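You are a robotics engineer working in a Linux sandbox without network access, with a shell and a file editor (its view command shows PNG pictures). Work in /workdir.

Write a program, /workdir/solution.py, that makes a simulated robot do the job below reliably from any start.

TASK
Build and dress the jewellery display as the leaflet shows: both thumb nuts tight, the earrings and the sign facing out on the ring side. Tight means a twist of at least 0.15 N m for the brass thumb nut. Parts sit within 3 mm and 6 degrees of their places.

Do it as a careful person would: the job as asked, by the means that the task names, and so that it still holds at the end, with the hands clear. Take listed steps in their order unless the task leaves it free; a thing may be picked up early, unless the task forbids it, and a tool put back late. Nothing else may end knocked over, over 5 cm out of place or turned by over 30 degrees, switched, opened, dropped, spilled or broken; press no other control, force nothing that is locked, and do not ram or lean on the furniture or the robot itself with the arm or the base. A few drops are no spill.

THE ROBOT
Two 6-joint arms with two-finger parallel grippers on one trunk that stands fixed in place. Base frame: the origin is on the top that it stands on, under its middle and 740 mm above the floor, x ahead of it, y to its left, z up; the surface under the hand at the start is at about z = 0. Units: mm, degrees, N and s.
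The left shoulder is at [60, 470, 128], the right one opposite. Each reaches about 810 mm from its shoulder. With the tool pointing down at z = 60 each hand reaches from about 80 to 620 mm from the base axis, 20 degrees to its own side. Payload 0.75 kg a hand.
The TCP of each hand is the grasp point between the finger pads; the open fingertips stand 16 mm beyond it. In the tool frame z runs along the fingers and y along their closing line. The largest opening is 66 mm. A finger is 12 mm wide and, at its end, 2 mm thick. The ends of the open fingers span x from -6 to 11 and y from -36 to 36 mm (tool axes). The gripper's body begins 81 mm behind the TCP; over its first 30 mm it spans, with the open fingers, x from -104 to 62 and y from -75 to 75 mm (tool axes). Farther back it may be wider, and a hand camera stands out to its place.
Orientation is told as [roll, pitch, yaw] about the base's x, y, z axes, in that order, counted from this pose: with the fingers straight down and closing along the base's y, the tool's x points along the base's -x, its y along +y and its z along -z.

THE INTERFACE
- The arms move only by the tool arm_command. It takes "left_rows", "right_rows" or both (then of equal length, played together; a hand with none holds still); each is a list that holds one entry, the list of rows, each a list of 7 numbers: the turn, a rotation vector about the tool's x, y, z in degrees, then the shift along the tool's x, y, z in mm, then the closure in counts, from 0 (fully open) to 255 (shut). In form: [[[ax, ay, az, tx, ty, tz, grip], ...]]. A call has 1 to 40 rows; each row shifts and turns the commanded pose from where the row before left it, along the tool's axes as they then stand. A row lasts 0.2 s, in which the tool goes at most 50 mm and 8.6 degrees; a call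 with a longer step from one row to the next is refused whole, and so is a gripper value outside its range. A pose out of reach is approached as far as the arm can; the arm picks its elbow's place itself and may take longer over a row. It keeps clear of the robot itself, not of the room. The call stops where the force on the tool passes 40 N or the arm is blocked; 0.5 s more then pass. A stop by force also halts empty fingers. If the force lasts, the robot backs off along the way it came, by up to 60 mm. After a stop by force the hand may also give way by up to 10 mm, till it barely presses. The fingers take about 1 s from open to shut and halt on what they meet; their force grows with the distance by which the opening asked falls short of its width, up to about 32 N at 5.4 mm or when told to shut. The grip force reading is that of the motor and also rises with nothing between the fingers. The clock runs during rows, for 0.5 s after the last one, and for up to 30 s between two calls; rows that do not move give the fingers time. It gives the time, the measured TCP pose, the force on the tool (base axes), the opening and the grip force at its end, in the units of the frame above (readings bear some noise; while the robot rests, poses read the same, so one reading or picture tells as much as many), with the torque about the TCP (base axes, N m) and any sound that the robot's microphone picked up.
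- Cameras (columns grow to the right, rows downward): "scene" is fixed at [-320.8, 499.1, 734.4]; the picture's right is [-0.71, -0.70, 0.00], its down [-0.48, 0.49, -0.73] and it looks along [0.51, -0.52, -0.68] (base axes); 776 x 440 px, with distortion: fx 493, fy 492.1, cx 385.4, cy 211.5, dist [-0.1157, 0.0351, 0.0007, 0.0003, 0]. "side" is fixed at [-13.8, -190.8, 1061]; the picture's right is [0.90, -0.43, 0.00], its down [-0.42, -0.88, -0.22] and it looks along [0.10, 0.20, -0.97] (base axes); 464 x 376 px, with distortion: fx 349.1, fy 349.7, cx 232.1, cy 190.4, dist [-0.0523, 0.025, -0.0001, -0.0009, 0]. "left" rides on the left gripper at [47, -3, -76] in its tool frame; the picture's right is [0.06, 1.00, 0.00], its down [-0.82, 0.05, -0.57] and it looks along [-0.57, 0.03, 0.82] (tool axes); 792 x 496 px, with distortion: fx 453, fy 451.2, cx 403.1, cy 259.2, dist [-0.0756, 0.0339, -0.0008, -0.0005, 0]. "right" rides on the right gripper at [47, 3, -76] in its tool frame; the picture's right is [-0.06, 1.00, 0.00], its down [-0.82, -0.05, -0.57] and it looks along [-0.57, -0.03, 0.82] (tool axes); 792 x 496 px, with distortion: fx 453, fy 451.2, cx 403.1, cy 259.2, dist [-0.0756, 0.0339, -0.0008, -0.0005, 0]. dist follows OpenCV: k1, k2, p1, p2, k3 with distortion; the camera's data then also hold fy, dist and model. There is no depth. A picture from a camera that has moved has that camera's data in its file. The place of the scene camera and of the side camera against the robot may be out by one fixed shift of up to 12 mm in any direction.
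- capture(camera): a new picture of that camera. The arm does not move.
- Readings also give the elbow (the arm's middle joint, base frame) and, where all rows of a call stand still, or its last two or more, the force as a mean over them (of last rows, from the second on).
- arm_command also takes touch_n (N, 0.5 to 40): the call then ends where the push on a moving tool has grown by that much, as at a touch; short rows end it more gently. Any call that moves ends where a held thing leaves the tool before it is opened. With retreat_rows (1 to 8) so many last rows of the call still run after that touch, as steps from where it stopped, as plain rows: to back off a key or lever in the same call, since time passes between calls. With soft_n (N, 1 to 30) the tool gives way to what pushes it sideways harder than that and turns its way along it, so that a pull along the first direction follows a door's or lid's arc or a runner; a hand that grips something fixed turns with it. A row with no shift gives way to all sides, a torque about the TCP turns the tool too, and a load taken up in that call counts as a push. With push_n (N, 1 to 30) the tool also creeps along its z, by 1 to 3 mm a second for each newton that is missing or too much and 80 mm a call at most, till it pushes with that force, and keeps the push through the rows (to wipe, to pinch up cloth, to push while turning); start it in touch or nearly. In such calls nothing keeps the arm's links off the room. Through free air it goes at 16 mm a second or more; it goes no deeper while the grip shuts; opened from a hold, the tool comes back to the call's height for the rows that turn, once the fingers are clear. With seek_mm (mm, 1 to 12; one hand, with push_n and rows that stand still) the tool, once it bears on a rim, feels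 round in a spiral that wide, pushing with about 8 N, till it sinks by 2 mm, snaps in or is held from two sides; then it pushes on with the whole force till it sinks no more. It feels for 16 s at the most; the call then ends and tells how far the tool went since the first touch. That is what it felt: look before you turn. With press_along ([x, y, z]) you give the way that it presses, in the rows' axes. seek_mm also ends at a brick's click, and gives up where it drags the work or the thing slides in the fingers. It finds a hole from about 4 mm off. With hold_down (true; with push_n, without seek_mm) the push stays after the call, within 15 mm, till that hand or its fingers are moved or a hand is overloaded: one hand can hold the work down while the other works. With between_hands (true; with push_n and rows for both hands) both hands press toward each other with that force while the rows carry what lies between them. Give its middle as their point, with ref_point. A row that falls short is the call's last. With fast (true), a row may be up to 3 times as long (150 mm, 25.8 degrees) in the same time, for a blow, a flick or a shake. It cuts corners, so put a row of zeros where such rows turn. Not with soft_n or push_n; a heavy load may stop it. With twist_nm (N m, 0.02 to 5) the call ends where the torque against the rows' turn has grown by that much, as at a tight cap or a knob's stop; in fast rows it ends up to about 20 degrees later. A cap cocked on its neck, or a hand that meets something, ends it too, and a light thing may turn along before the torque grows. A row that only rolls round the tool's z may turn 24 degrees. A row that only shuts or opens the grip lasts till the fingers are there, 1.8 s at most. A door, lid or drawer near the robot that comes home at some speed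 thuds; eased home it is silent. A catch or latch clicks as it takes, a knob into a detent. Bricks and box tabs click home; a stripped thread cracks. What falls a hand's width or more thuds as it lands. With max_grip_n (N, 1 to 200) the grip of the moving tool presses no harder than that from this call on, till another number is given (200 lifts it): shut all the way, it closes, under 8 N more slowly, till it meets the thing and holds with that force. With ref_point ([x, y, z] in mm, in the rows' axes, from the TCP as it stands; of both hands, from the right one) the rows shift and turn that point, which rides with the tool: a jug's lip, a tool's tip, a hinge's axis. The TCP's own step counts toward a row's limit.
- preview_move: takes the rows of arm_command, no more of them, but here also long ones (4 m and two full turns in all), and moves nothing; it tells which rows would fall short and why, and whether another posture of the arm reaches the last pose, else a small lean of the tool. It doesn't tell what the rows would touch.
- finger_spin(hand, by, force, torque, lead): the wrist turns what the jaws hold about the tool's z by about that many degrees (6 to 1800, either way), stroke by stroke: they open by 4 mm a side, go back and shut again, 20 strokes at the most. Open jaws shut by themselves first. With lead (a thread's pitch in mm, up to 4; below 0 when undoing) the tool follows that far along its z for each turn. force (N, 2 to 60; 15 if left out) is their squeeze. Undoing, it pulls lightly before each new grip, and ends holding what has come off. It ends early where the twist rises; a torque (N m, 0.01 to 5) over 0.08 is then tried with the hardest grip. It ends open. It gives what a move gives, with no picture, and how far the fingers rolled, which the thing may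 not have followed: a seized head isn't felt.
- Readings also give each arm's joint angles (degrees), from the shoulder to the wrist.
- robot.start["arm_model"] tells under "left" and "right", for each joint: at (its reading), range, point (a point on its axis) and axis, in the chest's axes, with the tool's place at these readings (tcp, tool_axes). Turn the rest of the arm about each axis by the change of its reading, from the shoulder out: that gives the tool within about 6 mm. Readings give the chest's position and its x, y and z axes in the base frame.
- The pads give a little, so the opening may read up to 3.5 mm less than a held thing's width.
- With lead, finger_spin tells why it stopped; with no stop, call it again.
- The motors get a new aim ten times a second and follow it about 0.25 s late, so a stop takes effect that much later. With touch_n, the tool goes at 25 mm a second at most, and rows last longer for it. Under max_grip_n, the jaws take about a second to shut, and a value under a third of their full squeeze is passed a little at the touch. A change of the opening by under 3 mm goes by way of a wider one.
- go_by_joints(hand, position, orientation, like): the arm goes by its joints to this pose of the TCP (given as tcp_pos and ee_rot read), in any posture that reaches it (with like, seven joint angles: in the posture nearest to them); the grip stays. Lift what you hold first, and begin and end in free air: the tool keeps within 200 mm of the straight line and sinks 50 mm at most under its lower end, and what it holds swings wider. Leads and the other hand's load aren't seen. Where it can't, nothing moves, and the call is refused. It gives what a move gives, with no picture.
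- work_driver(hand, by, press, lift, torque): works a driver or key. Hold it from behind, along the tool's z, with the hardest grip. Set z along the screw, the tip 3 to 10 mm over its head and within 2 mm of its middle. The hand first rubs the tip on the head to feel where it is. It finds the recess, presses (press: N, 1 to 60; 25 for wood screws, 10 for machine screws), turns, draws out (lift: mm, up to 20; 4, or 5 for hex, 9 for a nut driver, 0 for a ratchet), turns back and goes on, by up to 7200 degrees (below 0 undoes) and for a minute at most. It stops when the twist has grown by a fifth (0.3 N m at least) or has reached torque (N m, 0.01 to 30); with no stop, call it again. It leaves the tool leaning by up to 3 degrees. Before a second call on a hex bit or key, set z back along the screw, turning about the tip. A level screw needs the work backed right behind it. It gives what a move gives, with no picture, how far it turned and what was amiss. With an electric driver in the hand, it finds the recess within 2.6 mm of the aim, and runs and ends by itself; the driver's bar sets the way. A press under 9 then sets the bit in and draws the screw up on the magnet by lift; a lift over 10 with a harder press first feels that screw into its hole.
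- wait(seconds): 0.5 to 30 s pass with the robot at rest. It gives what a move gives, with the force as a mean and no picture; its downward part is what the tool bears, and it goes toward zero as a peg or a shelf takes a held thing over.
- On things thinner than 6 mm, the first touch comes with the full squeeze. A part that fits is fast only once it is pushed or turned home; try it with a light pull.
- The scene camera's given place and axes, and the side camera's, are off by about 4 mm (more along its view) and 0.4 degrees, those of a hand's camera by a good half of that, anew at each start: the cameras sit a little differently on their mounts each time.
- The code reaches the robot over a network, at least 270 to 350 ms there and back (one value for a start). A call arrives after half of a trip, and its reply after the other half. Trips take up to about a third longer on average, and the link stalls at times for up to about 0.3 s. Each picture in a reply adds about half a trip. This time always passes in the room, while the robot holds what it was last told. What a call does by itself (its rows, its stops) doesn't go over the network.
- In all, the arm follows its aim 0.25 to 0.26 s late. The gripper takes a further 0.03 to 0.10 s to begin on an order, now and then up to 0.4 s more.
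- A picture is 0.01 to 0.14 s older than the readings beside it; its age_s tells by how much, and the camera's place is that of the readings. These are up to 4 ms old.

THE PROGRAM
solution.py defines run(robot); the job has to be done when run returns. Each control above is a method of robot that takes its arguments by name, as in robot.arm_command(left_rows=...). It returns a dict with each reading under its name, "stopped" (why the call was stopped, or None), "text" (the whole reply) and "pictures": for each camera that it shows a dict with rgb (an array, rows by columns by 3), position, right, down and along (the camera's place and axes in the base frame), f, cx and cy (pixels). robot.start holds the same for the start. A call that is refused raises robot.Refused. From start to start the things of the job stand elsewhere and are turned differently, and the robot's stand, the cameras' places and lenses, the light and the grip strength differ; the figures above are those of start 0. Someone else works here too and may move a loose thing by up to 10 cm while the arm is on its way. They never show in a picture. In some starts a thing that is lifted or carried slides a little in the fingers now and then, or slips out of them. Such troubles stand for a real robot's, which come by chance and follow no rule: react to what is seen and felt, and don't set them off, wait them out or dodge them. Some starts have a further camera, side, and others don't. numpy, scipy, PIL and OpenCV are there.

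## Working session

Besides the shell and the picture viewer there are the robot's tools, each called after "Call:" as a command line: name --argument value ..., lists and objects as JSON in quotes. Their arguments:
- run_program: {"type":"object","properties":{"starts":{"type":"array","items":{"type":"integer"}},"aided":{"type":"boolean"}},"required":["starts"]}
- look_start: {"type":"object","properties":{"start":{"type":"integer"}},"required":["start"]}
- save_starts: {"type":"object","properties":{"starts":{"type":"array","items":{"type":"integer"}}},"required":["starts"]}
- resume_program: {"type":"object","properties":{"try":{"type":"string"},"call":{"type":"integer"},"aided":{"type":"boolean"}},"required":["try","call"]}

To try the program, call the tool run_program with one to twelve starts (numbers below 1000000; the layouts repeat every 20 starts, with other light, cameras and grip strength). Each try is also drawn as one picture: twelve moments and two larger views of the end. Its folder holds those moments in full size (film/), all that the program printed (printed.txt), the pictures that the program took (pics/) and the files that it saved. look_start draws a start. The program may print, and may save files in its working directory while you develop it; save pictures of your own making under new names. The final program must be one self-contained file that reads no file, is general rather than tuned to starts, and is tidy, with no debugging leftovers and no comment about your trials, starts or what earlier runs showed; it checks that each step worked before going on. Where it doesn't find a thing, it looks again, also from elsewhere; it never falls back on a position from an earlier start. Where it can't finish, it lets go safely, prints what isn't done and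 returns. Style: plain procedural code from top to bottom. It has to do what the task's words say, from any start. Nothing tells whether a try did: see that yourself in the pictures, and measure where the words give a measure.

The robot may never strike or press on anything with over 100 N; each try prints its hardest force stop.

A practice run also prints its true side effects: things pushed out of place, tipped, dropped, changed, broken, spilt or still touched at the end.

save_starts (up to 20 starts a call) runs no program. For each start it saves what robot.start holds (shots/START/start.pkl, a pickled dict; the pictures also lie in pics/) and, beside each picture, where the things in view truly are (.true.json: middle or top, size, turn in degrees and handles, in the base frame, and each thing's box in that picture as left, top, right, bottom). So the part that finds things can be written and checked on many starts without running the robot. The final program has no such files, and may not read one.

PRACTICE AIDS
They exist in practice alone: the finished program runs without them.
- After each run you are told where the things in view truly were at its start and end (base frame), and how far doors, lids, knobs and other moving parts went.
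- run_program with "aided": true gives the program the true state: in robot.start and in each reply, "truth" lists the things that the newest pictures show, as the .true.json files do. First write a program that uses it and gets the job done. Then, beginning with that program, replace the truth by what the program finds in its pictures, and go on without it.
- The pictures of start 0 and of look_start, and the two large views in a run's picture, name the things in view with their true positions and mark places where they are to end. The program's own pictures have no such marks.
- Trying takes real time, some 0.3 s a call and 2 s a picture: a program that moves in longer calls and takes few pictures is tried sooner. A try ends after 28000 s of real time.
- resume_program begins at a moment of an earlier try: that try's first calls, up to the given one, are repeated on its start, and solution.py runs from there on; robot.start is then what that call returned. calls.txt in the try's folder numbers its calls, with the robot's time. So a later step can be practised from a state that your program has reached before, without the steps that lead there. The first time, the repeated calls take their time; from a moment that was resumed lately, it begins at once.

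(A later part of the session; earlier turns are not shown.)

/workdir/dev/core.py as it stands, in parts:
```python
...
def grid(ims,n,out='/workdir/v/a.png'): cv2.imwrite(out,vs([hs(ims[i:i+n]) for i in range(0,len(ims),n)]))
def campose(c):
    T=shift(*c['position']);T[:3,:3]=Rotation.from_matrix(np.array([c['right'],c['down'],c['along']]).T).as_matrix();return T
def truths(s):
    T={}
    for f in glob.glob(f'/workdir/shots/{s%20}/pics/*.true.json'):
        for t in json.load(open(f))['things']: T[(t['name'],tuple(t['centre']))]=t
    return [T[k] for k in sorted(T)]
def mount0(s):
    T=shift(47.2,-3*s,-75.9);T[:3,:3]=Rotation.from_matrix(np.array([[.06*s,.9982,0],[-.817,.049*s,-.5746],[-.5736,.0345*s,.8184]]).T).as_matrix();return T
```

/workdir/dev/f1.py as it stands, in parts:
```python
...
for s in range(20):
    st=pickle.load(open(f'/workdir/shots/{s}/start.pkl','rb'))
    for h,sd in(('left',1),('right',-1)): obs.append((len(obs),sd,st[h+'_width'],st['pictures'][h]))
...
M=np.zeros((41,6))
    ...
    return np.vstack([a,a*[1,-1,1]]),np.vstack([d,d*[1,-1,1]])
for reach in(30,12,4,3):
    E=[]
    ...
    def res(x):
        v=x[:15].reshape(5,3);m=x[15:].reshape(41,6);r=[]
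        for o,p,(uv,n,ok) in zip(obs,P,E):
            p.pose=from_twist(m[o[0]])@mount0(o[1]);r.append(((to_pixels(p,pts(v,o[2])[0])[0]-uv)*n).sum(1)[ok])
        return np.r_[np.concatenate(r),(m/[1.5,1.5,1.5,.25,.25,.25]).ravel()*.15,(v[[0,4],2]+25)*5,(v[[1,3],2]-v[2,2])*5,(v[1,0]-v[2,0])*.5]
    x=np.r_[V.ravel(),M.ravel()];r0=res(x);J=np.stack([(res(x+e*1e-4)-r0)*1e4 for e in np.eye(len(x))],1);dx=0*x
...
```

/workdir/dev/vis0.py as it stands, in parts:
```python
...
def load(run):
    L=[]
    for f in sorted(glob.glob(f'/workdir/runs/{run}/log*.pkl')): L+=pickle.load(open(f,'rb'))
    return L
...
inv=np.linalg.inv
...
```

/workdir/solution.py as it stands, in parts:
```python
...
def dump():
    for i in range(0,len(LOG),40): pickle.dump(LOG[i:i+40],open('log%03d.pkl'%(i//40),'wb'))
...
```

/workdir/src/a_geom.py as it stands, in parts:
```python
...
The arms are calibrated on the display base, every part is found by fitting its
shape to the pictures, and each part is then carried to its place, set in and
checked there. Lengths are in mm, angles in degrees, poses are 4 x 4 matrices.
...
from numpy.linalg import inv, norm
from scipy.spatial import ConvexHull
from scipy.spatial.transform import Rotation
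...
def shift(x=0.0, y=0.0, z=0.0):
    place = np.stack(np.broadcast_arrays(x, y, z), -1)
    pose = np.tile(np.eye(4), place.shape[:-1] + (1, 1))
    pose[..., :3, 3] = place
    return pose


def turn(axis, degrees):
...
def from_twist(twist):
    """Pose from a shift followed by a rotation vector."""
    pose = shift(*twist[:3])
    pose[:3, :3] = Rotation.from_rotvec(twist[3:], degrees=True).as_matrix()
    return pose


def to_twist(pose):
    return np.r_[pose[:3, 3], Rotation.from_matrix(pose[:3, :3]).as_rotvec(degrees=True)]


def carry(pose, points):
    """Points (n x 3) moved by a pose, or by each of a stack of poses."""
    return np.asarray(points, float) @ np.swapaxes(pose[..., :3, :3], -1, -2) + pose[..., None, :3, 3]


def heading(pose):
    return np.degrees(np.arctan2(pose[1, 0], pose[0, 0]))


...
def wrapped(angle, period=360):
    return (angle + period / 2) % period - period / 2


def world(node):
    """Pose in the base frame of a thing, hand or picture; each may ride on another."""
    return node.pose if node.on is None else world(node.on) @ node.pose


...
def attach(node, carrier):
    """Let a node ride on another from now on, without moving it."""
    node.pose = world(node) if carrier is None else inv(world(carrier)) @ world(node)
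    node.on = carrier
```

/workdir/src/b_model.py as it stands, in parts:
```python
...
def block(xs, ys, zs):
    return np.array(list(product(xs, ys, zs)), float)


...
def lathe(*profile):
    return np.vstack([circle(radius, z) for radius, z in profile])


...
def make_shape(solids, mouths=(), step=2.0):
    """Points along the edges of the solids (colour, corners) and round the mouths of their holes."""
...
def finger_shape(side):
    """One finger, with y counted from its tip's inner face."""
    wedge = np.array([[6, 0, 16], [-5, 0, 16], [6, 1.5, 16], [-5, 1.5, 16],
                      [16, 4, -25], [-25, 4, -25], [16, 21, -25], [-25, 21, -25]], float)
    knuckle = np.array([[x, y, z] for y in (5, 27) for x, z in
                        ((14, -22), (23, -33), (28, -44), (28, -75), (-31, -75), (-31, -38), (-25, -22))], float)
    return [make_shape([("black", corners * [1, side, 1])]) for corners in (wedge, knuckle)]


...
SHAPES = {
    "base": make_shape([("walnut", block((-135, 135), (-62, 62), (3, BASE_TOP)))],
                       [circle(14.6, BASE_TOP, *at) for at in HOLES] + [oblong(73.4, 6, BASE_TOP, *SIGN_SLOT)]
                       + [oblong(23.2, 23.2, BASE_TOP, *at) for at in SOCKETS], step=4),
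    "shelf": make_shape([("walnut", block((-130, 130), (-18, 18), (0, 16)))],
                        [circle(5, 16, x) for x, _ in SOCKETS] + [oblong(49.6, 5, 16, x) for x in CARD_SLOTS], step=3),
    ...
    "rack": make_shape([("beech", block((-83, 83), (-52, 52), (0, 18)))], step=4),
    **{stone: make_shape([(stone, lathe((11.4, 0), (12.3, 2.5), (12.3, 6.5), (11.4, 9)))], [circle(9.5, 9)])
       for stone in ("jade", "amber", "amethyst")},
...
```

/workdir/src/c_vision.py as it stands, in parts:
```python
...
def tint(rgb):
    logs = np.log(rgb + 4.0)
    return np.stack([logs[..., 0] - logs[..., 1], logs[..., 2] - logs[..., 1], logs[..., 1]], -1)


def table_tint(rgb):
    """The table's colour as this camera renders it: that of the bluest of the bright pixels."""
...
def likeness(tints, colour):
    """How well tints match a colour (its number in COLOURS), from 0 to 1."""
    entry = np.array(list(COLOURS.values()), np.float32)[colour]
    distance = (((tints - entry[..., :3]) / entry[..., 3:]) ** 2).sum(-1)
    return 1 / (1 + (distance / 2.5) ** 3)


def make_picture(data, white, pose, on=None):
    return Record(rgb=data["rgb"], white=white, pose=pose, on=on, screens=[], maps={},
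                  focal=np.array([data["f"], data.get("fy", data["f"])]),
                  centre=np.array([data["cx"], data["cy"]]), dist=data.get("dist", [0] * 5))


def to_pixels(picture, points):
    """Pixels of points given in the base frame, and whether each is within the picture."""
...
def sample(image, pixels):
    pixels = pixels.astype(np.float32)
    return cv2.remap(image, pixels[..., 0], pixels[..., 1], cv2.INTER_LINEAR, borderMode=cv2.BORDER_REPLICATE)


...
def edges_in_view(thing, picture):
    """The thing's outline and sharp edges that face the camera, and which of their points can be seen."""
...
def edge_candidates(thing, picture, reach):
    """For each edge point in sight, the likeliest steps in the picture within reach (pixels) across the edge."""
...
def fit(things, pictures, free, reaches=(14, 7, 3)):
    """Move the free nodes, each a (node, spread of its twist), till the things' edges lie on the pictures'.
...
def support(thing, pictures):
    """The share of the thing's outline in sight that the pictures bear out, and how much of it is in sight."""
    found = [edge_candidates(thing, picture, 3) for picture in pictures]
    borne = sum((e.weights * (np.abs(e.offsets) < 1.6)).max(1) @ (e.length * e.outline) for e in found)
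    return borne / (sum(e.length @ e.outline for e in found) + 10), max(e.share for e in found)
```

```bash
cd /workdir/dev; cat >> f1.py <<'E'
bad=np.flatnonzero(np.abs(M[:,3:]).max(1)>1.2);print(bad,M[bad])
E
sed -i 's/\.ravel()\*\.15/.ravel()*(.25*reach\/3)/; s/for reach in(30,12,4,3)/for reach in(25,14,8,4,3)/; s/^V=np.array.*/V=np.array([[17.4,17,-25],[8.6,3.5,14.9],[8.6,.1,14.9],[-.9,0,14.9],[-15.3,4,-25.]])/' f1.py; python f1.py | tail -17
```

```text
3 0.075734248441209
[[ 17.54  19.57 -25.  ]
 [  9.24   2.36  15.98]
 [  9.23   0.07  15.98]
 [ -0.52  -0.02  15.94]
 [-15.43   4.14 -25.  ]]
[ 0.07  0.2  -0.13 -0.12  0.01 -0.22] [1.59 1.43 2.53 0.33 0.15 0.85]
('start0', 'left') [-0.9  -1.27  0.91  0.37 -0.08 -0.01] [-0.12 -1.4  -0.1   0.12 -0.    0.02]
('start0', 'right') [-2.84 -3.35  2.87 -0.24  0.07 -0.  ] [-1.34 -1.33  4.47 -0.03  0.08  0.2 ]
('start14', 'left') [-0.9   2.02 -5.33  0.29  0.16  0.02] [ 0.51  1.87 -4.3   0.04  0.06 -0.2 ]
('start14', 'right') [-0.61  0.62  0.95 -0.05 -0.    0.  ] [ 0.16  0.57  0.48  0.15  0.13 -0.02]
('start25', 'left') [ 0.54  0.2   0.49 -0.24  0.04 -0.  ] [ 1.23  0.63  0.8  -0.25  0.28 -0.24]
[ 2  9 11 15 27] [[-0.66 -1.67  1.94  0.84 -0.26  2.98]
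 [-1.27  0.73 -0.1  -0.53 -0.2  -1.3 ]
 [ 1.69 -1.07 -2.73 -1.1  -0.12 -2.62]
 [-2.38  0.3   3.78 -0.65 -0.08 -2.05]
 [-0.78  0.9   1.73 -0.88 -0.13 -2.74]]
```

```bash
cd /workdir/dev; python - <<'E'
import re
s=open('../src/b_model.py').read()
s=s.replace("""[[6, 0, 16], [-5, 0, 16], [6, 1.5, 16], [-5, 1.5, 16],
                      [16, 4, -25], [-25, 4, -25], [16, 21, -25], [-25, 21, -25]], float)""","""[[8.4, 0, 16], [-1.3, 0, 16], [8.4, 2.35, 16], [-1.3, 2.35, 16],
                      [16.7, 4.15, -25], [-16.2, 4.15, -25], [16.7, 19.6, -25], [-16.2, 19.6, -25]])""")
open('../src/b_model.py','w').write(s)
from core import *
ims=[]
for s in range(20):
    st=pickle.load(open(f'/workdir/shots/{s}/start.pkl','rb'))
    ims.append(cv2.resize(st['pictures']['scene']['rgb'][:,:,::-1],(388,230),interpolation=cv2.INTER_AREA));cv2.putText(ims[-1],str(s)+(' side' if 'side' in st['pictures'] else ''),(3,14),0,.5,(0,255,255))
grid(ims,4)
E
```

```text
(no output)
```

View /workdir/v/a.png

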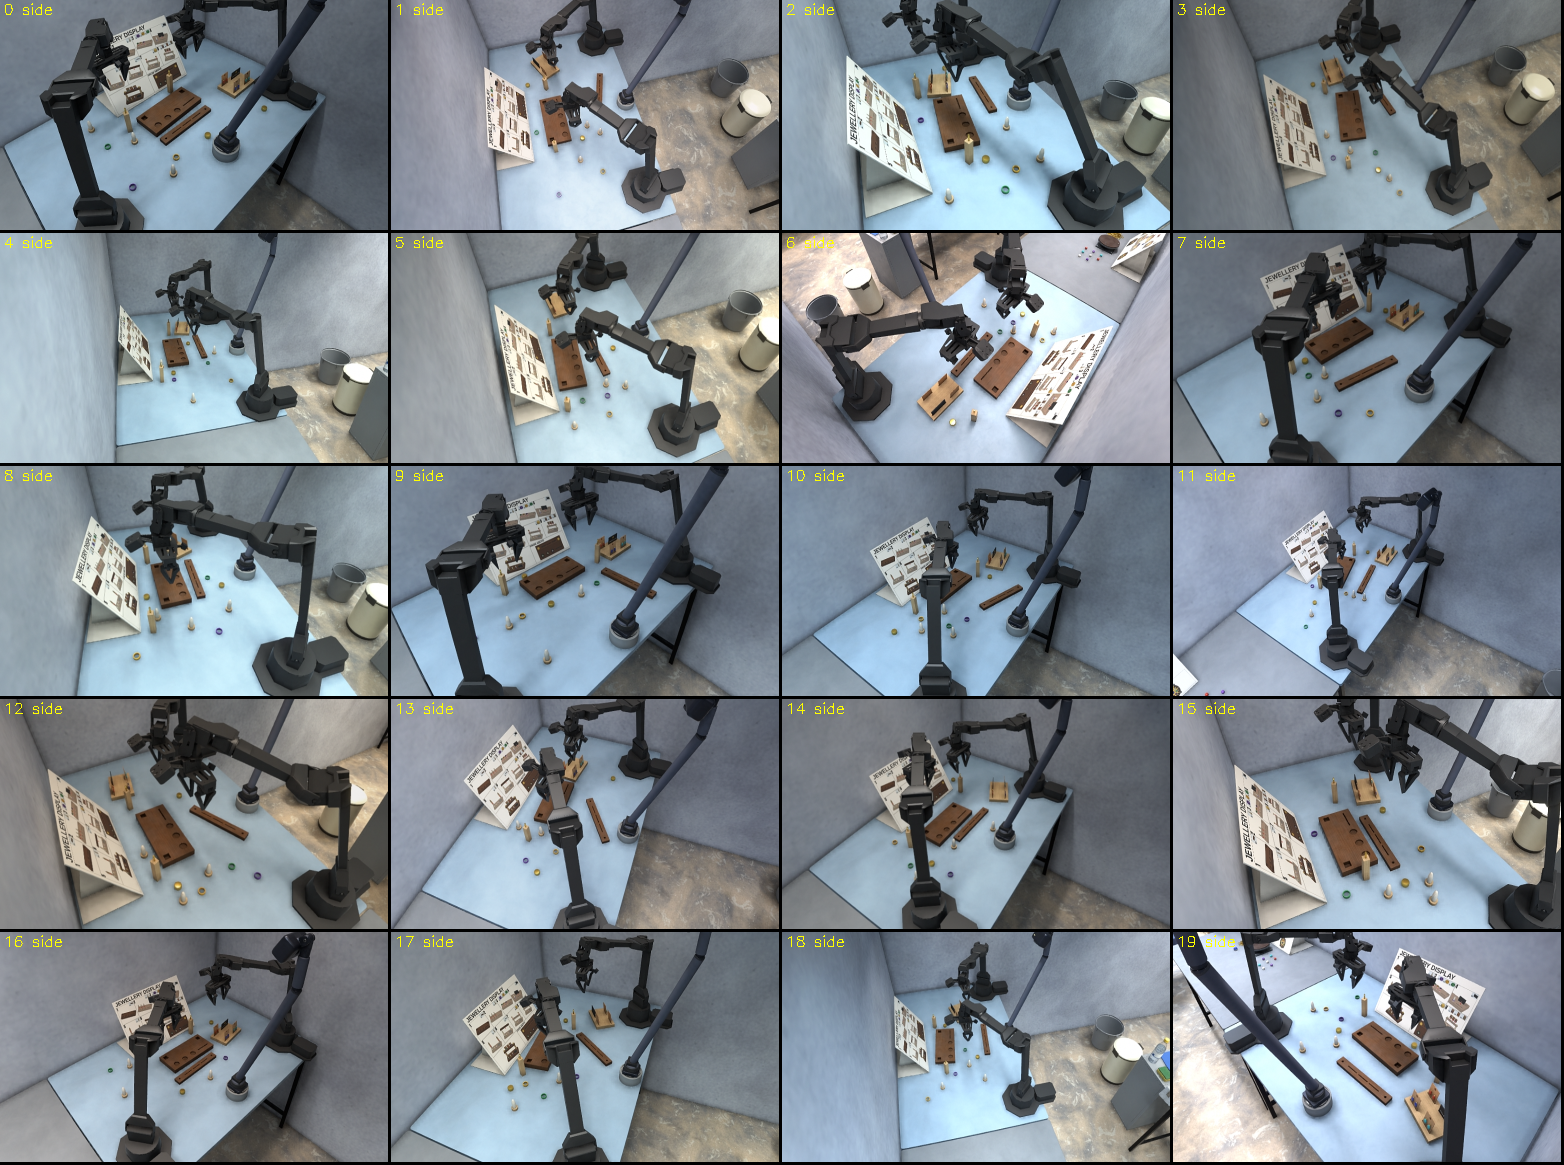

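```bash
cd /workdir/dev; python - <<'E'
from core import *
from scipy.optimize import least_squares
for s,o,px in((15,(1173,699),[(1326,903),(1245,868),(1234,766),(1288,812),(1262,920)]),(2,(782,0),[(931,191),(848,150),(846,57),(897,100),(867,216)]),(12,(0,699),[(143,895),(52,873),(48,770),(98,808),(80,921)])):
    st=pickle.load(open(f'/workdir/shots/{s}/start.pkl','rb'));c=st['pictures']['scene'];p=make_picture(c,0,campose(c))
    uv=(np.array(px)-o)*[c['rgb'].shape[1]/388,c['rgb'].shape[0]/230]
    f=lambda x:(to_pixels(p,carry(shift(x[0],x[1])@turn(Z,x[2]),[[0,x[3],0],[x[4],x[3],x[5]],[x[4],-x[3],x[5]],[0,-x[3],0],[x[6],x[3],0]]))[0]-uv).ravel()
    r=least_squares(f,[550,0,0,200,100,270,200]);print(s,r.x,np.abs(r.fun).max())
print(st['arm_model']['left'].keys() if hasattr(st['arm_model']['left'],'keys') else st['arm_model']['left'])
E
```

```text
15 [550.45 -62.65   0.16 221.34 148.83 237.43 175.68] 8.89059137243413
2 [455.51   0.07   2.39 241.44 153.34 240.05 185.39] 2.7263527853529013
12 [565.17 -89.65  -1.62 236.85 168.56 239.02 186.77] 11.339650583021182
dict_keys(['at', 'range', 'point', 'axis', 'slides', 'tcp', 'tool_axes'])
```

```bash
cd /workdir/src; cat >> c_vision.py <<'E'
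def blind_map(picture):
    """1 where the picture shows the room, 0 where a gripper is in the way."""
    if "clear" not in picture.maps:
        clear = np.ones(picture.rgb.shape[:2], np.uint8)
        for screen in picture.screens:
            if screen.kind == "gripper":
                points = carry(world(screen), screen.shape.points)
                points = points[carry(inv(world(picture)), points)[:, 2] > 8]
                if len(points) > 2:
                    outline = cv2.convexHull(to_pixels(picture, points)[0].astype(np.int32))
                    cv2.fillConvexPoly(clear, outline, 0)
        picture.maps["clear"] = clear
    return picture.maps["clear"]


def colour_map(picture, colour):
    if colour not in picture.maps:
        tints = tint(cv2.GaussianBlur(picture.rgb.astype(np.float32), (0, 0), 0.8)) - picture.white.astype(np.float32)
        picture.maps[colour] = (255 * cv2.GaussianBlur(likeness(tints, colour), (0, 0), 0.8)).astype(np.uint8)
    return picture.maps[colour]


def contrast_scores(thing, pictures, shifts, band):
    """For each shift of the thing, how much more of its colour lies just inside its outline than just outside."""
    gained, sighted = np.zeros(len(shifts)), np.zeros(len(shifts))
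    for picture in pictures:
        view = edges_in_view(thing, picture)
        lengths = np.cumsum(view.length.clip(max=20) * view.outline)
        if not view.outline.any() or not to_pixels(picture, view.points[::9] + shifts[::9, None])[1].any():
            continue
        chosen = np.searchsorted(lengths, (np.arange(40) + 0.5) / 40 * lengths[-1])
        pixels, seen = to_pixels(picture, view.points[chosen] + shifts[:, None])
        seen = seen * sample(blind_map(picture), pixels)
        step = view.normals[chosen] * band * picture.focal[0] / norm(view.points.mean(0) - world(picture)[:3, 3])
        for colour in set(view.colour[chosen]):
            own, image = view.colour[chosen] == colour, colour_map(picture, colour)
            inside, outside = (sample(image, pixels[:, own] + k * step[own]) / 255 for k in (-1, 1.3))
            gained += ((inside - outside) * seen[:, own]).sum(1) / 40
        sighted += seen.mean(1)
    return gained / (sighted + 0.2)


def sweep(thing, pictures, poses, span, step):
    """Put the thing where its colours match best, within the span of one of the poses; give that match."""
    line = np.arange(-(span // step), span // step + 1) * step
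    shifts = np.array(list(product(line, line, [0])), float)
    results = []
    for thing.pose in poses:
        scores = contrast_scores(thing, pictures, shifts, max(1.6, 0.7 * step))
        results.append((scores.max(), shift(*shifts[scores.argmax()]) @ thing.pose))
    score, thing.pose = max(results, key=lambda result: result[0])
    return score


E
python - <<'E'
s=open('b_model.py').read()
s=s.replace('''    **{stone''','''    "leaflet": make_shape([("white", np.array([[x, y, z] for y in (-240, 240)
                                               for x, z in ((0, 0), (155, 240), (185, 0))], float))], step=6),
    "pole": make_shape([("black", lathe((56, 0), (56, 110))), ("black", lathe((30, 110), (30, 700)))], step=100),
    "arm foot": make_shape([("black", lathe((105, 0), (105, 14))), ("black", lathe((75, 14), (75, 150)))], step=100),
    "gripper": make_shape([("black", block((-30, 22), (-75, 75), (-100, -76))),
                           ("black", block((-113, 0), (-22, 22), (-137, -93))),
                           ("black", block((-35, 35), (-40, 40), (-220, -100)))], step=20),
    **{stone''')
open('b_model.py','w').write(s)
E
cat > d_motion.py <<'E'
# ---------------------------------------------------------------------------
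# The arms: kinematics, clearance and moves
# ---------------------------------------------------------------------------

ELBOW = (59.5, 0.0, 300.0)
FOREARM, TOOL = 300.0, 199.75
JOINT_LIMITS = np.array([[-150, 150], [-90, 66], [24, 168], [-150, 150], [15, 121], [-166, 166]])
JOINT_PLAY = np.array([0.3, -0.8, -0.6, 0.35, 0.3, 0.4])    # how far friction may hold each joint off its aim
DOWN = turn(Y, 180)
FULL_OPENING = 66.0
SIDE_ROOM = 590.0                                           # the arms stay this near the middle line

JOB = Record(robot=None, hands=[], things=[], random=None)


class Trouble(Exception):
    """A step didn't work out."""


def make_thing(name, kind, pose, on=None, shape=None):
    return Record(name=name, kind=kind, shape=shape or SHAPES[kind], pose=pose, on=on)


def make_hand(name, side, start):
    hand = Record(name=name, side=side, shoulder=np.array([60, 470 * side, 128.0]), on=None, pose=None,
                  offsets=np.zeros(6), lag=np.zeros(6), closure=0, held=None, aim=read_pose(name, start))
    data = start["pictures"][name]
    hand.read_mount = hand.mount = inv(hand.aim) @ camera_pose(data)
    hand.white, hand.lens = table_tint(data["rgb"]), data
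    hand.pinch = Record(name=name + " pinch", pose=np.eye(4), on=hand)
    hand.jaws = [Record(name=name + " jaw", side=k, pose=None, on=hand) for k in (-1, 1)]
    hand.body = [make_thing(name + " finger", "gripper", np.eye(4), jaw, shape)
                 for jaw in hand.jaws for shape in finger_shape(jaw.side)]
    hand.body.append(make_thing(name + " gripper", "gripper", np.eye(4), hand))
    return hand


def other_hand(hand):
    return JOB.hands[hand is JOB.hands[0]]


def read_pose(name, reply):
    roll, pitch, yaw = reply[name + "_ee_rot"]
    return shift(*reply[name + "_tcp_pos"]) @ turn(Z, yaw) @ turn(Y, pitch) @ turn(X, roll) @ DOWN


def camera_pose(data):
    pose = shift(*data["position"])
    pose[:3, :3] = Rotation.from_matrix(np.array([data["right"], data["down"], data["along"]]).T).as_matrix()
    return pose


def arm_frames(hand, joints):
    """Poses of the elbow, the wrist and the tool, for one posture or a stack of them."""
    q = np.moveaxis(np.asarray(joints), -1, 0)
    elbow = shift(*hand.shoulder) @ turn(Z, q[0]) @ turn(Y, q[1]) @ shift(*ELBOW)
    wrist = elbow @ turn(Y, q[2]) @ shift(z=FOREARM)
    return elbow, wrist, wrist @ turn(Z, q[3]) @ turn(Y, q[4]) @ turn(Z, q[5]) @ shift(z=TOOL)


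def tool_pose(hand, joints):
    return arm_frames(hand, joints)[2]


def arm_joints(hand, pose, least_bend=12.0):
    """The posture for a tool pose, or a stack of them; beyond its reach the arm points at the pose."""
    wrist = pose[..., :3, 3] - TOOL * pose[..., :3, 2] - hand.shoulder
    upper, crank = norm(ELBOW), np.arctan2(ELBOW[0], ELBOW[2])
    cosine = ((wrist ** 2).sum(-1) - upper ** 2 - FOREARM ** 2) / (2 * upper * FOREARM)
    bend = np.arccos(np.clip(cosine, -1, np.cos(np.radians(least_bend))))
    waist = np.arctan2(wrist[..., 1], wrist[..., 0])
    shoulder = (np.arctan2(norm(wrist[..., :2], axis=-1), wrist[..., 2]) - crank
                - np.arctan2(FOREARM * np.sin(bend), upper + FOREARM * np.cos(bend)))
    m = turn(Y, -np.degrees(shoulder + bend + crank)) @ turn(Z, -np.degrees(waist)) @ pose
    return np.degrees(np.stack([waist, shoulder, bend + crank, np.arctan2(m[..., 1, 2], m[..., 0, 2]),
                                np.arccos(np.clip(m[..., 2, 2], -1, 1)), np.arctan2(m[..., 2, 1], -m[..., 2, 0])], -1))


def joint_margin(joints):
    return np.minimum(joints - JOINT_LIMITS[:, 0], JOINT_LIMITS[:, 1] - joints).min(-1)


def note_pose(hand, reading):
    """Where the hand truly is, from the pose that its motors tell."""
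    hand.reading = reading
    hand.joints = arm_joints(hand, reading, 0) + hand.offsets
    hand.pose = tool_pose(hand, hand.joints)


def note_readings(reply):
    for hand in JOB.hands:
        note_pose(hand, read_pose(hand.name, reply))
        hand.width = FULL_OPENING if reply[hand.name + "_width"] > 65 else reply[hand.name + "_width"]
        hand.force = np.array(reply[hand.name + "_wrist_force"])
        for jaw in hand.jaws:
            jaw.pose = shift(y=jaw.side * hand.width / 2)


def arm_balls(hand, joints, width):
    """Balls (centres for each posture, radii) that enclose the fingers, the gripper and the arm."""
    balls = [(x, k * (width / 2 + y), 16 - back, 0.5) for k in (-1, 1) for back in (0.5, 6, 12, 19, 27, 36)
             for x in (8 + 0.2 * back, 3.5 - 0.08 * back, -1 - 0.36 * back) for y in (0.1 * back, 2 + 0.42 * back)]
    balls += [(x, k * (width / 2 + 15), z, 16) for k in (-1, 1) for x in (-18, 12) for z in (-38, -60)]
    balls += [(x, y, -88, 22) for x in (-16, 8) for y in (-62, -32, 0, 32, 62)]
    balls += [(49, 0, -85, 22), (-92, 0, -115, 38), (-55, 0, -118, 32), (0, 0, -125, 48), (0, 0, -165, 45)]
    groups = [np.array([(-59.5, 0, z, 45) for z in (0, -50)] + [(0, 0, 0, 45)], float),
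              np.array([(0, 0, z, 40) for z in range(0, -300, -45)], float), np.array(balls)]
    centres = [carry(frame, group[:, :3]) for frame, group in zip(arm_frames(hand, joints), groups)]
    return np.concatenate(centres, -2), np.concatenate([group[:, 3] for group in groups])


def gaps_to(thing, points):
    """Distance of points from a thing, whose solids are taken as blocks or drums."""
    local, gaps = carry(inv(world(thing)), points), []
    for (low, high), planes in zip(thing.shape.boxes, thing.shape.hulls):
        offset, half = np.abs(local - (low + high) / 2), (high - low) / 2
        if len(planes) > 30:
            offset, half = np.stack([norm(offset[..., :2], axis=-1), offset[..., 2]], -1), half[1:]
        gaps.append(norm((offset - half).clip(min=0), axis=-1) + (offset - half).max(-1).clip(max=0))
    return np.min(gaps, 0)


def clearance(hand, joints, width, load=None, skip=(), beside=(), floor=0.0):
    """For each posture, the least gap (up to 60 mm) to the table, the things and the other arm's postures."""
    centres, radii = arm_balls(hand, np.atleast_2d(joints), width)
    if load is not None:
        skin = load.shape.points[load.shape.sharp]
        skin = carry(inv(hand.pose) @ world(load), skin[::len(skin) // 90 + 1])
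        centres = np.concatenate([centres, carry(tool_pose(hand, np.atleast_2d(joints)), skin)], 1)
        radii = np.r_[radii, np.ones(len(skin))]
    radii = np.broadcast_to(radii, centres.shape[:2])
    gaps = (np.minimum(centres[..., 2] - floor, SIDE_ROOM - np.abs(centres[..., 1])) - radii).clip(max=60)
    for thing in JOB.things:
        if thing is not load and thing not in skip:
            middle = carry(world(thing), [thing.shape.middle])
            near = norm(centres - middle, axis=-1) - radii < thing.shape.radius + 60
            gaps[near] = np.minimum(gaps[near], gaps_to(thing, centres[near]) - radii[near])
    for posture in beside:
        others, sizes = arm_balls(other_hand(hand), posture, FULL_OPENING)
        between = cdist(centres.reshape(-1, 3), others) - sizes
        gaps = np.minimum(gaps, between.min(1).reshape(gaps.shape) - radii - 20)
    return gaps.min(1)


def command(hand, postures, **options):
    """Lead the arm's aim through the postures, a row for each; tell why it stopped, if it did."""
    aims = tool_pose(hand, np.asarray(postures) - hand.offsets)
    for batch in np.array_split(aims, -(-len(aims) // 40)):
        rows = []
        for aim in batch:
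            rows.append([*map(float, to_twist(inv(hand.aim) @ aim)), int(hand.closure)])
            hand.aim = aim
        reply = JOB.robot.arm_command(**{hand.name + "_rows": [rows]}, **options)
        note_readings(reply)
        if reply["stopped"]:
            hand.aim = hand.reading
            return reply["stopped"]
    return None


def aimed_joints(hand):
    return arm_joints(hand, hand.aim, 0) + hand.offsets


def ramp(hand, start, end, pace=1.0):
    """Postures from one to another that start and end gently and keep within what a row may do."""
    poses = tool_pose(hand, np.linspace(start, end, 9))
    steps = np.array([to_twist(step) for step in inv(poses[:-1]) @ poses[1:]])
    rows = 8 * max(norm(steps[:, :3], axis=1).max() / 45, norm(steps[:, 3:], axis=1).max() / 8.2) / pace
    count = int(np.ceil(rows)) + 2
    speeds = np.minimum(np.minimum(np.arange(1, count + 1), np.arange(count, 0, -1)), 3)
    return start + (end - start) * np.cumsum(speeds)[:, None] / speeds.sum()


def plan_route(hand, goal):
    """Postures that lead to the goal and keep well clear of everything, but for the two ends."""
    ends, beside = np.array([hand.joints, goal]), [other_hand(hand).joints]
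    end_gaps = clearance(hand, ends, hand.width, hand.held, beside=beside)
    end_places = tool_pose(hand, ends)[:, :3, 3]

    def shortfall(a, b):
        path = np.linspace(a, b, int(np.abs((b - a) * [10, 10, 7, 5, 5, 2.5]).max() / 20) + 3)
        away = cdist(tool_pose(hand, path)[:, :3, 3], end_places)
        wanted = (0.8 * end_gaps - 1 + 0.25 * (away - 30).clip(min=0)).min(1).clip(max=25)
        return (wanted - clearance(hand, path, hand.width, hand.held, beside=beside)).max()

    def raised(end):
        ways = [(0, end)]
        for height in (40, 85, 135, 190, 250):
            joints = arm_joints(hand, shift(z=height) @ tool_pose(hand, end), 20)
            joints = (end + wrapped(joints - end)).clip(*JOINT_LIMITS.T)
            if shortfall(end, joints) < 6:
                ways.append((height, joints))
        return ways

    pairs = sorted(product(raised(ends[0]), raised(ends[1])), key=lambda pair: pair[0][0] + pair[1][0])
    routes = [[a, b] for (_, a), (_, b) in pairs]
    for _ in range(150):
        a, b = routes[JOB.random.integers(len(pairs))]
        middle = (a + b) / 2 + JOB.random.normal([0, -15, 0, 0, 0, 0], [20, 15, 20, 15, 15, 40])
        routes.append([a, middle.clip(*JOINT_LIMITS.T), b])
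    tried = []
    for route in routes:
        tried.append((max(shortfall(a, b) for a, b in zip(route, route[1:])), route))
        if tried[-1][0] <= 0:
            break
    short, route = min(tried, key=lambda entry: entry[0])
    if short > 10:
        raise Trouble("no clear way for the %s arm" % hand.name)
    return [joints for joints in route if np.abs(joints - ends).max(1).min() > 0] + [goal]


def travel(hand, goal):
    route = [aimed_joints(hand)] + plan_route(hand, goal)
    stopped = command(hand, np.vstack([ramp(hand, a, b) for a, b in zip(route, route[1:])] + [goal] * 2))
    if stopped:
        raise Trouble(stopped)


E
sed -i 's/^from scipy.spatial import ConvexHull/from scipy.optimize import least_squares\nfrom scipy.spatial import ConvexHull\nfrom scipy.spatial.distance import cdist/' a_geom.py
cat > e_look.py <<'E'
# ---------------------------------------------------------------------------
# Looking, and calibrating the arms
# ---------------------------------------------------------------------------

TABLE_SPOTS = np.array([(x, y, 10.0) for x in range(0, 601, 25) for y in range(-500, 501, 25)
                        if np.hypot(x, y) > 70 and np.hypot(x - 60, abs(y) - 470) > 140 and np.hypot(x, y) < 650])


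def look(hand):
    """A picture from the hand's camera. It rides on the hand, so it holds only till the hand moves."""
    data = JOB.robot.capture(camera=hand.name)["pictures"][hand.name]
    note_pose(hand, camera_pose(data) @ inv(hand.read_mount))
    picture = make_picture(data, hand.white, hand.mount, hand)
    picture.hand, picture.read_joints = hand, hand.joints - hand.offsets
    picture.screens = JOB.things + hand.body + other_hand(hand).body
    return picture


def keep(picture):
    """Fix a picture, and the grippers that it shows, where they are now."""
    picture.screens = [make_thing(s.name, s.kind, world(s), None, s.shape) if s.kind == "gripper" else s
                       for s in picture.screens]
    attach(picture, None)
    return picture


def imagined_picture(hand, joints):
    """The camera as it would stand in that posture, with the fingers open."""
    tool = Record(pose=tool_pose(hand, joints), on=None)
    picture = make_picture(hand.lens, hand.white, hand.mount, tool)
    picture.screens = [make_thing(f.name, f.kind, shift(y=f.on.side * FULL_OPENING / 2), tool, f.shape)
                       for f in hand.body[:4]]
    return picture


def viewpoints(hand, targets, distances, leans, count=400, beside=(), floor=0.0):
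    """Random postures, clear of everything, from which the camera looks at one of the targets."""
    uniform = JOB.random.uniform
    cameras = (shift(*JOB.random.choice(targets, count).T) @ turn(Z, uniform(0, 360, count))
               @ turn(Y, 180 + uniform(*leans, count)) @ turn(Z, uniform(0, 360, count))
               @ shift(z=-uniform(*distances, count)) @ turn(X, -7))
    joints = arm_joints(hand, cameras @ inv(hand.mount))
    joints = joints[(joint_margin(joints) > 3) & (np.abs(joints[:, 3]) < 65) & (joints[:, 4] > 30)]
    return joints[clearance(hand, joints, FULL_OPENING, beside=beside, floor=floor) > 30]


def effort(hand, joints):
    """About how many seconds the way to each posture takes."""
    return np.abs((joints - hand.joints) / [25, 25, 30, 40, 40, 40]).max(-1)


def rest_posture(hand):
    return np.array([-5 * hand.side, -15, 85, 0, 100, 0.0])


def stand_back(hand):
    if effort(hand, rest_posture(hand)) > 0.2:
        travel(hand, rest_posture(hand))


def fit_mount(hand, pictures):
    """Find where the camera sits on the hand from the fingers that it sees."""
    camera = Record(pose=hand.read_mount, on=hand)
    views = [make_picture(dict(hand.lens, rgb=picture.rgb), hand.white, np.eye(4), camera) for picture in pictures]
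    for view in views:
        view.screens = [make_thing("knuckle", f.kind, f.pose, f.on, f.shape) for f in hand.body[1:4:2]]
    covariance = fit(hand.body[0:4:2], views, [(camera, [1.5, 1.5, 3, 0.25, 0.25, 0.25])], (24, 10, 4, 3))
    hand.mount = hand.finger_mount = camera.pose
    hand.mount_weight = inv(np.linalg.cholesky(covariance + np.diag([0.25, 0.25, 0.3, 0.01, 0.01, 0.05]) ** 2))


def sight_base(base, picture, spread, reaches):
    """The base's pose in a picture's own frame, with its weights; None if the picture doesn't bear it out."""
    seen = make_thing(base.name, base.kind, base.pose)
    covariance = fit([seen], [picture], [(seen, spread)], reaches)
    borne, share = support(seen, [picture])
    log("sight", picture.hand.name, borne, share, to_twist(inv(base.pose) @ seen.pose))
    if borne < 0.5 or share < 0.35:
        return None
    noise = np.diag([0.25, 0.25, 0.25, 0.05, 0.05, 0.05]) ** 2
    return Record(hand=picture.hand, joints=picture.read_joints, pose=inv(world(picture)) @ seen.pose,
                  weight=inv(np.linalg.cholesky(2 * covariance + noise)))


def adjust_arms(base, sightings):
    """Find the joints' zero errors, the cameras' mounts and the base's place that explain all sightings."""
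    def unpack(values):
        return shift(*values[:2]) @ turn(Z, values[2]), values[3:].reshape(2, 2, 6)

    def misfit(values):
        pose, arms = unpack(values)
        terms = []
        for hand, (offsets, mount) in zip(JOB.hands, arms):
            terms += [offsets / [1.5, 0.6, 0.6, 4, 4, 4], hand.mount_weight @ mount]
            own = [s for s in sightings if s.hand is hand]
            if own:
                cameras = tool_pose(hand, [s.joints + offsets for s in own]) @ hand.finger_mount @ from_twist(mount)
                terms += [s.weight @ to_twist(inv(camera @ s.pose) @ pose) for s, camera in zip(own, cameras)]
        return np.concatenate(terms)

    guess = np.concatenate([base.pose[:2, 3], [heading(base.pose)]] + [np.r_[h.offsets, np.zeros(6)] for h in JOB.hands])
    guess = least_squares(misfit, guess, method="lm", xtol=1e-5).x
    result = least_squares(misfit, guess, loss="soft_l1", f_scale=2, max_nfev=6)
    base.pose, arms = unpack(result.x)
    log("adjust", result.x, np.sqrt(np.mean(result.fun ** 2)))
    for hand, (offsets, mount) in zip(JOB.hands, arms):
        hand.offsets, hand.mount = offsets, hand.finger_mount @ from_twist(mount)
        note_pose(hand, hand.reading)


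def spot_base(base, picture):
    """Search one picture for the base, whichever way round it lies."""
    middles = [shift(x, y) for x in (260, 460) for y in (-100, 100)]
    sweep(base, [picture], [at @ turn(Z, angle) for at in middles for angle in range(-180, 0, 10)], 100, 10)
    sweep(base, [picture], [base.pose @ turn(Z, angle) for angle in range(-8, 9, 2)], 16, 4)
    fit([base], [picture], [(base, [6, 6, 20, 4, 4, 2])], (24, 12, 5, 3))
    ways = [make_thing(base.name, base.kind, base.pose @ turn(Z, angle)) for angle in (0, 180)]
    scores = []
    for way in ways:
        fit([way], [picture], [(way, [2, 2, 5, 1, 1, 1])], (6, 3))
        edges = edge_candidates(way, picture, 3)
        scores.append(((edges.weights * (np.abs(edges.offsets) < 1.6)).max(1) - 0.15) @ ~edges.outline)
    base.pose = ways[np.argmax(scores)].pose
    log("spot", scores, to_twist(base.pose))


def calibrate(base):
    """Look at the base from many postures of each arm and learn from that where the hands truly are."""
    for hand in JOB.hands:
        fit_mount(hand, [Record(rgb=hand.lens["rgb"])])
    sightings = []
    for hand in JOB.hands:
        stand_back(other_hand(hand))
        beside, pictures, done = [other_hand(hand).joints], [], []
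        for _ in range(14):
            if done:
                postures = viewpoints(hand, [base.pose[:3, 3] + [0, 0, 20]], (250, 330), (5, 45), 1500, beside, 125)
                novelty = cdist(postures * [1, 2, 1, 2, 2, 0.7], np.array(done) * [1, 2, 1, 2, 2, 0.7]).min(1)
                travel(hand, postures[np.argmax(novelty - 6 * effort(hand, postures))])
            else:
                target = base.pose[:3, 3] + JOB.random.normal(0, [50, 50, 0]) * bool(pictures)
                postures = viewpoints(hand, [target], (380, 430), (15, 35), 1500, beside, 150)
                travel(hand, postures[np.argmin(effort(hand, postures))])
            pictures.append(look(hand))
            if done:
                sighting = sight_base(base, pictures[-1], [10, 10, 10, 2, 2, 2], (45, 20, 8, 3))
            else:
                guess = make_thing(base.name, base.kind, base.pose)
                spot_base(guess, pictures[-1])
                if sightings and abs(wrapped(heading(guess.pose) - heading(base.pose))) > 90:
                    guess.pose = guess.pose @ turn(Z, 180)
                sighting = sight_base(guess, pictures[-1], [10, 10, 10, 3, 3, 3], (3, 3))
                if sighting and not sightings:
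                    base.pose = guess.pose
            if sighting:
                sightings.append(sighting)
                done.append(hand.joints)
                adjust_arms(base, sightings)
            if len(done) == 8:
                break
        if len(done) < 5:
            raise Trouble("the %s camera doesn't find the base" % hand.name)
        fit_mount(hand, pictures)
        adjust_arms(base, sightings)


def survey(spots, times, distances=(300, 400)):
    """Pictures that together show each spot that many times."""
    views = []
    for hand in JOB.hands:
        clear = blind_map(imagined_picture(hand, hand.joints))
        clear = cv2.erode(clear, np.ones((41, 41), np.uint8), borderValue=0)
        for joints in viewpoints(hand, spots, distances, (0, 35), 1500, [rest_posture(other_hand(hand))], 150)[:300]:
            camera = imagined_picture(hand, joints)
            pixels, seen = to_pixels(camera, spots)
            sight = world(camera)[:3, 3] - spots
            seen &= (sample(clear, pixels[None])[0] > 0) & (norm(sight, axis=1) < np.minimum(480, 1.45 * sight[:, 2]))
            views.append(Record(name=len(views), hand=hand, joints=joints, seen=seen))
    wanted, chosen = np.full(len(spots), times), []
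    while views and len(chosen) < 9 * times:
        view = max(views, key=lambda v: v.seen @ wanted ** 2 * (1 - abs(v.joints[5]) / 900))
        if view.seen @ wanted ** 2 <= len(spots) // 150 * times:
            break
        chosen.append(view)
        views.remove(view)
        wanted = (wanted - view.seen).clip(min=0)
    log("survey", len(chosen), np.bincount(wanted))
    pictures = []
    for hand in sorted(JOB.hands, key=lambda h: -effort(h, rest_posture(h))):
        own = [view for view in chosen if view.hand is hand]
        while own:
            view = min(own, key=lambda v: effort(hand, v.joints))
            own.remove(view)
            stand_back(other_hand(hand))
            travel(hand, view.joints)
            pictures.append(keep(look(hand)))
    return pictures


def set_up(robot):
    JOB.robot, JOB.random = robot, np.random.default_rng(1)
    JOB.hands = [make_hand("left", 1, robot.start), make_hand("right", -1, robot.start)]
    JOB.things = [make_thing("pole", "pole", np.eye(4))]
    JOB.things += [make_thing(h.name + " foot", "arm foot", shift(*h.shoulder[:2])) for h in JOB.hands]
    note_readings(robot.start)


E
cat > y_dev.py <<'E'
import pickle, time, traceback, io
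np.set_printoptions(suppress=True, linewidth=250, precision=2)
DEV = Record(file=None, clock=0, pics={}, npic=0, ncall=0, nsnap=0, truth=None, quiet=False, keep=[])
def log(*a):
    s = "%6.1f c%d p%d " % (DEV.clock, DEV.ncall, DEV.npic) + " ".join("%.2f" % v if isinstance(v, (float, np.floating)) else str(np.array(v) if isinstance(v, (list, tuple)) else v) for v in a)
    if DEV.file: DEV.file.write(s + "\n"); DEV.file.flush()
    elif not DEV.quiet: print(s)
class Saver(pickle.Pickler):
    def persistent_id(self, o):
        if isinstance(o, Proxy): return ("robot", 0)
        if isinstance(o, np.ndarray) and o.ndim >= 2 and o.dtype == np.uint8:
            return ("rgb", DEV.pics.get(o[::40, ::40].tobytes(), None)) if o.ndim == 3 else ("map", 0)
        if isinstance(o, Record) and hasattr(o, "hulls"):
            for k, v in SHAPES.items():
                if v is o: return ("shape", k)
def snapshot(tag, *extra):
    if DEV.file:
        DEV.nsnap += 1
        with open("snap%03d.pkl" % DEV.nsnap, "wb") as f: Saver(f).dump((JOB, extra))
        log("SNAP", DEV.nsnap, tag)
class Proxy:
    def __init__(self, robot):
        self.r, self.start, self.Refused = robot, robot.start, robot.Refused
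        for c, p in robot.start.get("pictures", {}).items(): DEV.pics[p["rgb"][::40, ::40].tobytes()] = c
        self.f = open("trace.txt", "w")
    def __getattr__(self, name):
        def call(**kw):
            r = getattr(self.r, name)(**kw)
            DEV.ncall += 1
            DEV.clock = r.get("clock", DEV.clock)
            DEV.truth = r.get("truth", DEV.truth)
            DEV.reply = r
            for c, p in r.get("pictures", {}).items():
                DEV.pics[p["rgb"][::40, ::40].tobytes()] = DEV.npic; DEV.npic += 1
            h = "left" if "left_rows" in kw else "right" if "right_rows" in kw else kw.get("hand")
            odd = [l for l in r["text"].split("\n") if not l.startswith(("clock", "left_", "right_", "chest", "left joints", "right joints"))]
            self.f.write("%d %.1f %s %s %s %s\n" % (DEV.ncall, DEV.clock, name, {k: len(v[0]) if "_rows" in k and k != "retreat_rows" else v for k, v in kw.items()},
                [r.get(h + k) for k in ("_tcp_pos", "_ee_rot", "_wrist_force", "_wrist_torque", "_width", "_gripper_force")] if h else "", odd if h else "")); self.f.flush()
            if h and odd: log("NOTE", name, h, " | ".join(odd)[:400])
            return r
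        return call
def wrap(fn):
    def run(robot):
        DEV.file = open("log.txt", "w")
        try: fn(Proxy(robot))
        except Exception: log(traceback.format_exc()); print(traceback.format_exc()[-600:]); snapshot("crash")
        log("END cpu", time.process_time())
    return run
E
cat > ../dev/x1.py <<'E'
def run(robot):
    set_up(robot)
    base = make_thing("base", "base", shift(360, 0))
    leaflet = make_thing("leaflet", "leaflet", shift(560, 0))
    JOB.things.append(leaflet)
    calibrate(base)
    JOB.things.append(base)
    pictures = survey(TABLE_SPOTS, 2)
    snapshot("survey", pictures)
E
cat > ../build.sh <<'E'
#!/bin/bash
# build.sh [experiment]: development build
cd /workdir; (cat src/[a-y]_*.py; [ -n "$1" ] && cat dev/$1.py; echo; echo "run = wrap(run)") > solution.py; python -m py_compile solution.py
E
chmod +x ../build.sh; cd ../dev; cat > t1.py <<'E'
from core import *
import time
for s in range(0,20):
    st=pickle.load(open(f'/workdir/shots/{s}/start.pkl','rb'))
    set_up(Record(start=st))
    b=[t for t in truths(s) if 'base' in t['name']][0]
    for h in JOB.hands:
        t=time.time();fit_mount(h,[Record(rgb=h.lens['rgb'])])
        if s<8: print(s,h.name,to_twist(inv(h.read_mount)@h.mount),to_twist(inv(mount0(h.side))@h.read_mount),h.white,round(time.time()-t,2))
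E
python t1.py
```

```text
0 left [-1.01  0.6   0.57 -0.12 -0.24 -0.02] [-0.12 -0.02 -0.29 -0.03  0.05 -0.06] [-0.12  0.09  5.15] 0.04
0 right [-1.56 -0.5   4.62 -0.07 -0.1   0.23] [ 0.35 -0.28  0.18 -0.01  0.09 -0.02] [-0.14  0.08  5.19] 0.03
1 left [-3.83  2.04  0.6  -0.05  0.13  0.03] [ 0.55  0.1  -0.17  0.   -0.02 -0.01] [-0.11  0.08  5.31] 0.03
1 right [ 0.95  0.31  0.56 -0.08 -0.03  0.3 ] [-0.03  0.48  0.46 -0.01 -0.01 -0.02] [-0.1   0.09  5.24] 0.03
2 left [ 0.87  3.15 -4.42 -0.38 -0.03 -0.01] [-0.5  -0.49  0.03 -0.05  0.07  0.02] [-0.15  0.06  5.38] 0.03
2 right [ 1.19  0.37  3.22 -0.07 -0.15  0.19] [-0.29 -0.18  0.09 -0.08  0.14  0.1 ] [-0.2   0.11  5.35] 0.03
3 left [-0.7   3.09 -1.56 -0.33  0.36  0.04] [-0.42 -0.49  0.03  0.07 -0.09 -0.07] [-0.16  0.07  5.25] 0.03
3 right [ 0.68  1.06  3.12 -0.07 -0.08  0.02] [ 0.29 -0.56 -0.46  0.01 -0.07 -0.1 ] [-0.13  0.07  5.24] 0.03
4 left [-0.31  0.89  2.14 -0.19  0.19  0.07] [ 0.17  0.05 -0.43 -0.06  0.07 -0.03] [-0.15  0.07  5.37] 0.03
4 right [ 1.6   2.11 -0.22 -0.23 -0.2   0.22] [ 0.21  0.3   0.3  -0.07  0.02 -0.01] [-0.14  0.07  5.21] 0.03
5 left [ 3.85  0.91 -2.4  -0.17  0.15 -0.11] [-0.07  0.41  0.03 -0.07  0.07  0.06] [-0.17  0.07  5.3 ] 0.03
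5 right [ 0.93  2.85 -5.03 -0.1  -0.05  0.19] [-0.7  -0.22  0.33  0.01  0.04 -0.03] [-0.13  0.05  5.14] 0.03
6 left [-1.76  1.11 -0.1  -0.21  0.25 -0.19] [-0.01 -0.16 -0.36 -0.08 -0.12  0.04] [-0.12  0.1   5.42] 0.03
6 right [-1.67 -1.11  1.97 -0.1  -0.15  0.03] [ 0.43 -0.28  0.18 -0.03 -0.13  0.01] [-0.16  0.11  5.3 ] 0.03
7 left [-1.51  1.22 -6.26 -0.36  0.22 -0.11] [ 0.36  0.29  0.08 -0.04 -0.07 -0.01] [-0.19  0.13  5.25] 0.03
7 right [ 2.17  1.31  2.68 -0.05 -0.05  0.12] [-0.67  0.64  0.68  0.01 -0.02 -0.08] [-0.17  0.13  5.02] 0.03
```

```bash
cd /workdir/dev; python - <<'E'
from core import *
from vis0 import load
for r in['004_start14','004_start25','004_start0']:
    L=load(r)
    for h,s in(('left',1),('right',-1)):
        D=[];E=[];E2=[];last=None;H=Record(shoulder=np.array([60,470*s,128.]))
        for d in L:
            if h+'_tcp_pos' in d: last=d
            if h in d['pictures']:
                C=camera_pose(d['pictures'][h]);D.append(to_twist(inv(read_pose(h,last))@C@inv(mount0(s))));E.append(C[:3,3]-(read_pose(h,last)@mount0(s))[:3,3])
                q=np.array(last[h+'_joint angles'])[[0,1,3,4,5,6]]*[-s,1,1,-s,1,-s]
                E2.append(np.r_[tool_pose(H,q)[:3,3]-last[h+'_tcp_pos'],(tool_pose(H,q)@mount0(s))[:3,3]-C[:3,3]])
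        print(r,h,D[0],np.mean(D,0),np.std(D,0),np.mean(E,0),np.std(E,0),'|',np.mean(E2,0),np.std(E2,0))
    print(L[0]['chest position'],L[5].get('chest position'),L[6].get('chest position'),[ (t['name'],t['centre'],t['yaw']) for t in L[0]['truth'] if 'base' in t['name']])
print([t for t in truths(5) if 'base' in t['name']])
E
```

```text
004_start14 left [-0.12 -0.42 -0.12  0.08  0.   -0.04] [-0.31 -0.08 -0.08  0.05 -0.04 -0.  ] [0.31 0.36 0.15 0.04 0.05 0.03] [ 0.18 -0.38  0.08] [0.19 0.2  0.16] | [-0.02  0.06 -0.07 -0.15  0.42 -0.11] [0.27 0.21 0.26 0.24 0.2  0.28]
004_start14 right [ 0.34 -0.18  0.1   0.01  0.   -0.03] [ 0.07  0.09  0.22  0.01  0.02 -0.01] [0.29 0.38 0.28 0.07 0.05 0.07] [-0.32  0.04 -0.22] [0.22 0.21 0.27] | [ 0.07 -0.05 -0.09  0.42 -0.09  0.16] [0.27 0.23 0.28 0.31 0.24 0.32]
[-0.1, -0.0, 127.9] None [-0.1, -0.0, 127.9] [('display base', [294.0, 54.0, 13.0], -91.0)]
004_start25 left [-0.5  -0.1  -0.21 -0.03  0.02  0.07] [-0.55  0.08 -0.21  0.02  0.01  0.09] [0.23 0.43 0.17 0.04 0.04 0.03] [ 0.71 -0.15  0.28] [0.16 0.21 0.15] | [-0.09  0.03  0.03 -0.75  0.19 -0.2 ] [0.17 0.23 0.32 0.2  0.21 0.29]
004_start25 right [ 0.   -0.96  0.19 -0.04  0.07  0.1 ] [ 0.28 -0.33 -0.08 -0.02 -0.01  0.1 ] [0.21 0.46 0.22 0.04 0.05 0.04] [-0.15 -0.54 -0.1 ] [0.22 0.18 0.23] | [-0.15 -0.04  0.04  0.06  0.49  0.18] [0.3  0.25 0.32 0.26 0.23 0.3 ]
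[-0.0, 0.0, 127.9] None [-0.0, 0.0, 127.9] [('display base', [380.0, 30.0, 13.0], -97.0)]
004_start0 left [ 0.14 -0.06 -0.24 -0.01 -0.02 -0.08] [-0.28 -0.04 -0.11 -0.04 -0.01 -0.03] [0.29 0.19 0.17 0.04 0.04 0.03] [-0.01 -0.38  0.1 ] [0.19 0.25 0.16] | [-0.09  0.07 -0.09 -0.03  0.44 -0.15] [0.25 0.18 0.29 0.27 0.26 0.27]
004_start0 right [ 0.08  0.49  0.3  -0.06 -0.01 -0.07] [-0.18  0.3   0.13 -0.03 -0.07 -0.04] [0.34 0.3  0.2  0.06 0.05 0.08] [-0.19  0.34 -0.17] [0.19 0.22 0.19] | [-0.07 -0.1  -0.05  0.16 -0.44  0.14] [0.18 0.21 0.23 0.2  0.27 0.26]
[-0.2, 0.0, 128.1] None [-0.2, 0.0, 128.1] [('display base', [301.0, 7.0, 13.0], -87.0)]
[{'name': 'display base', 'centre': [380.0, 30.0, 13.0], 'size': [270.0, 124.0, 26.0], 'yaw': -97.0, 'tilt': 0, 'foot_top_z': [0.0, 26.0], 'box': [-14, -4, 423, 260]}]
```

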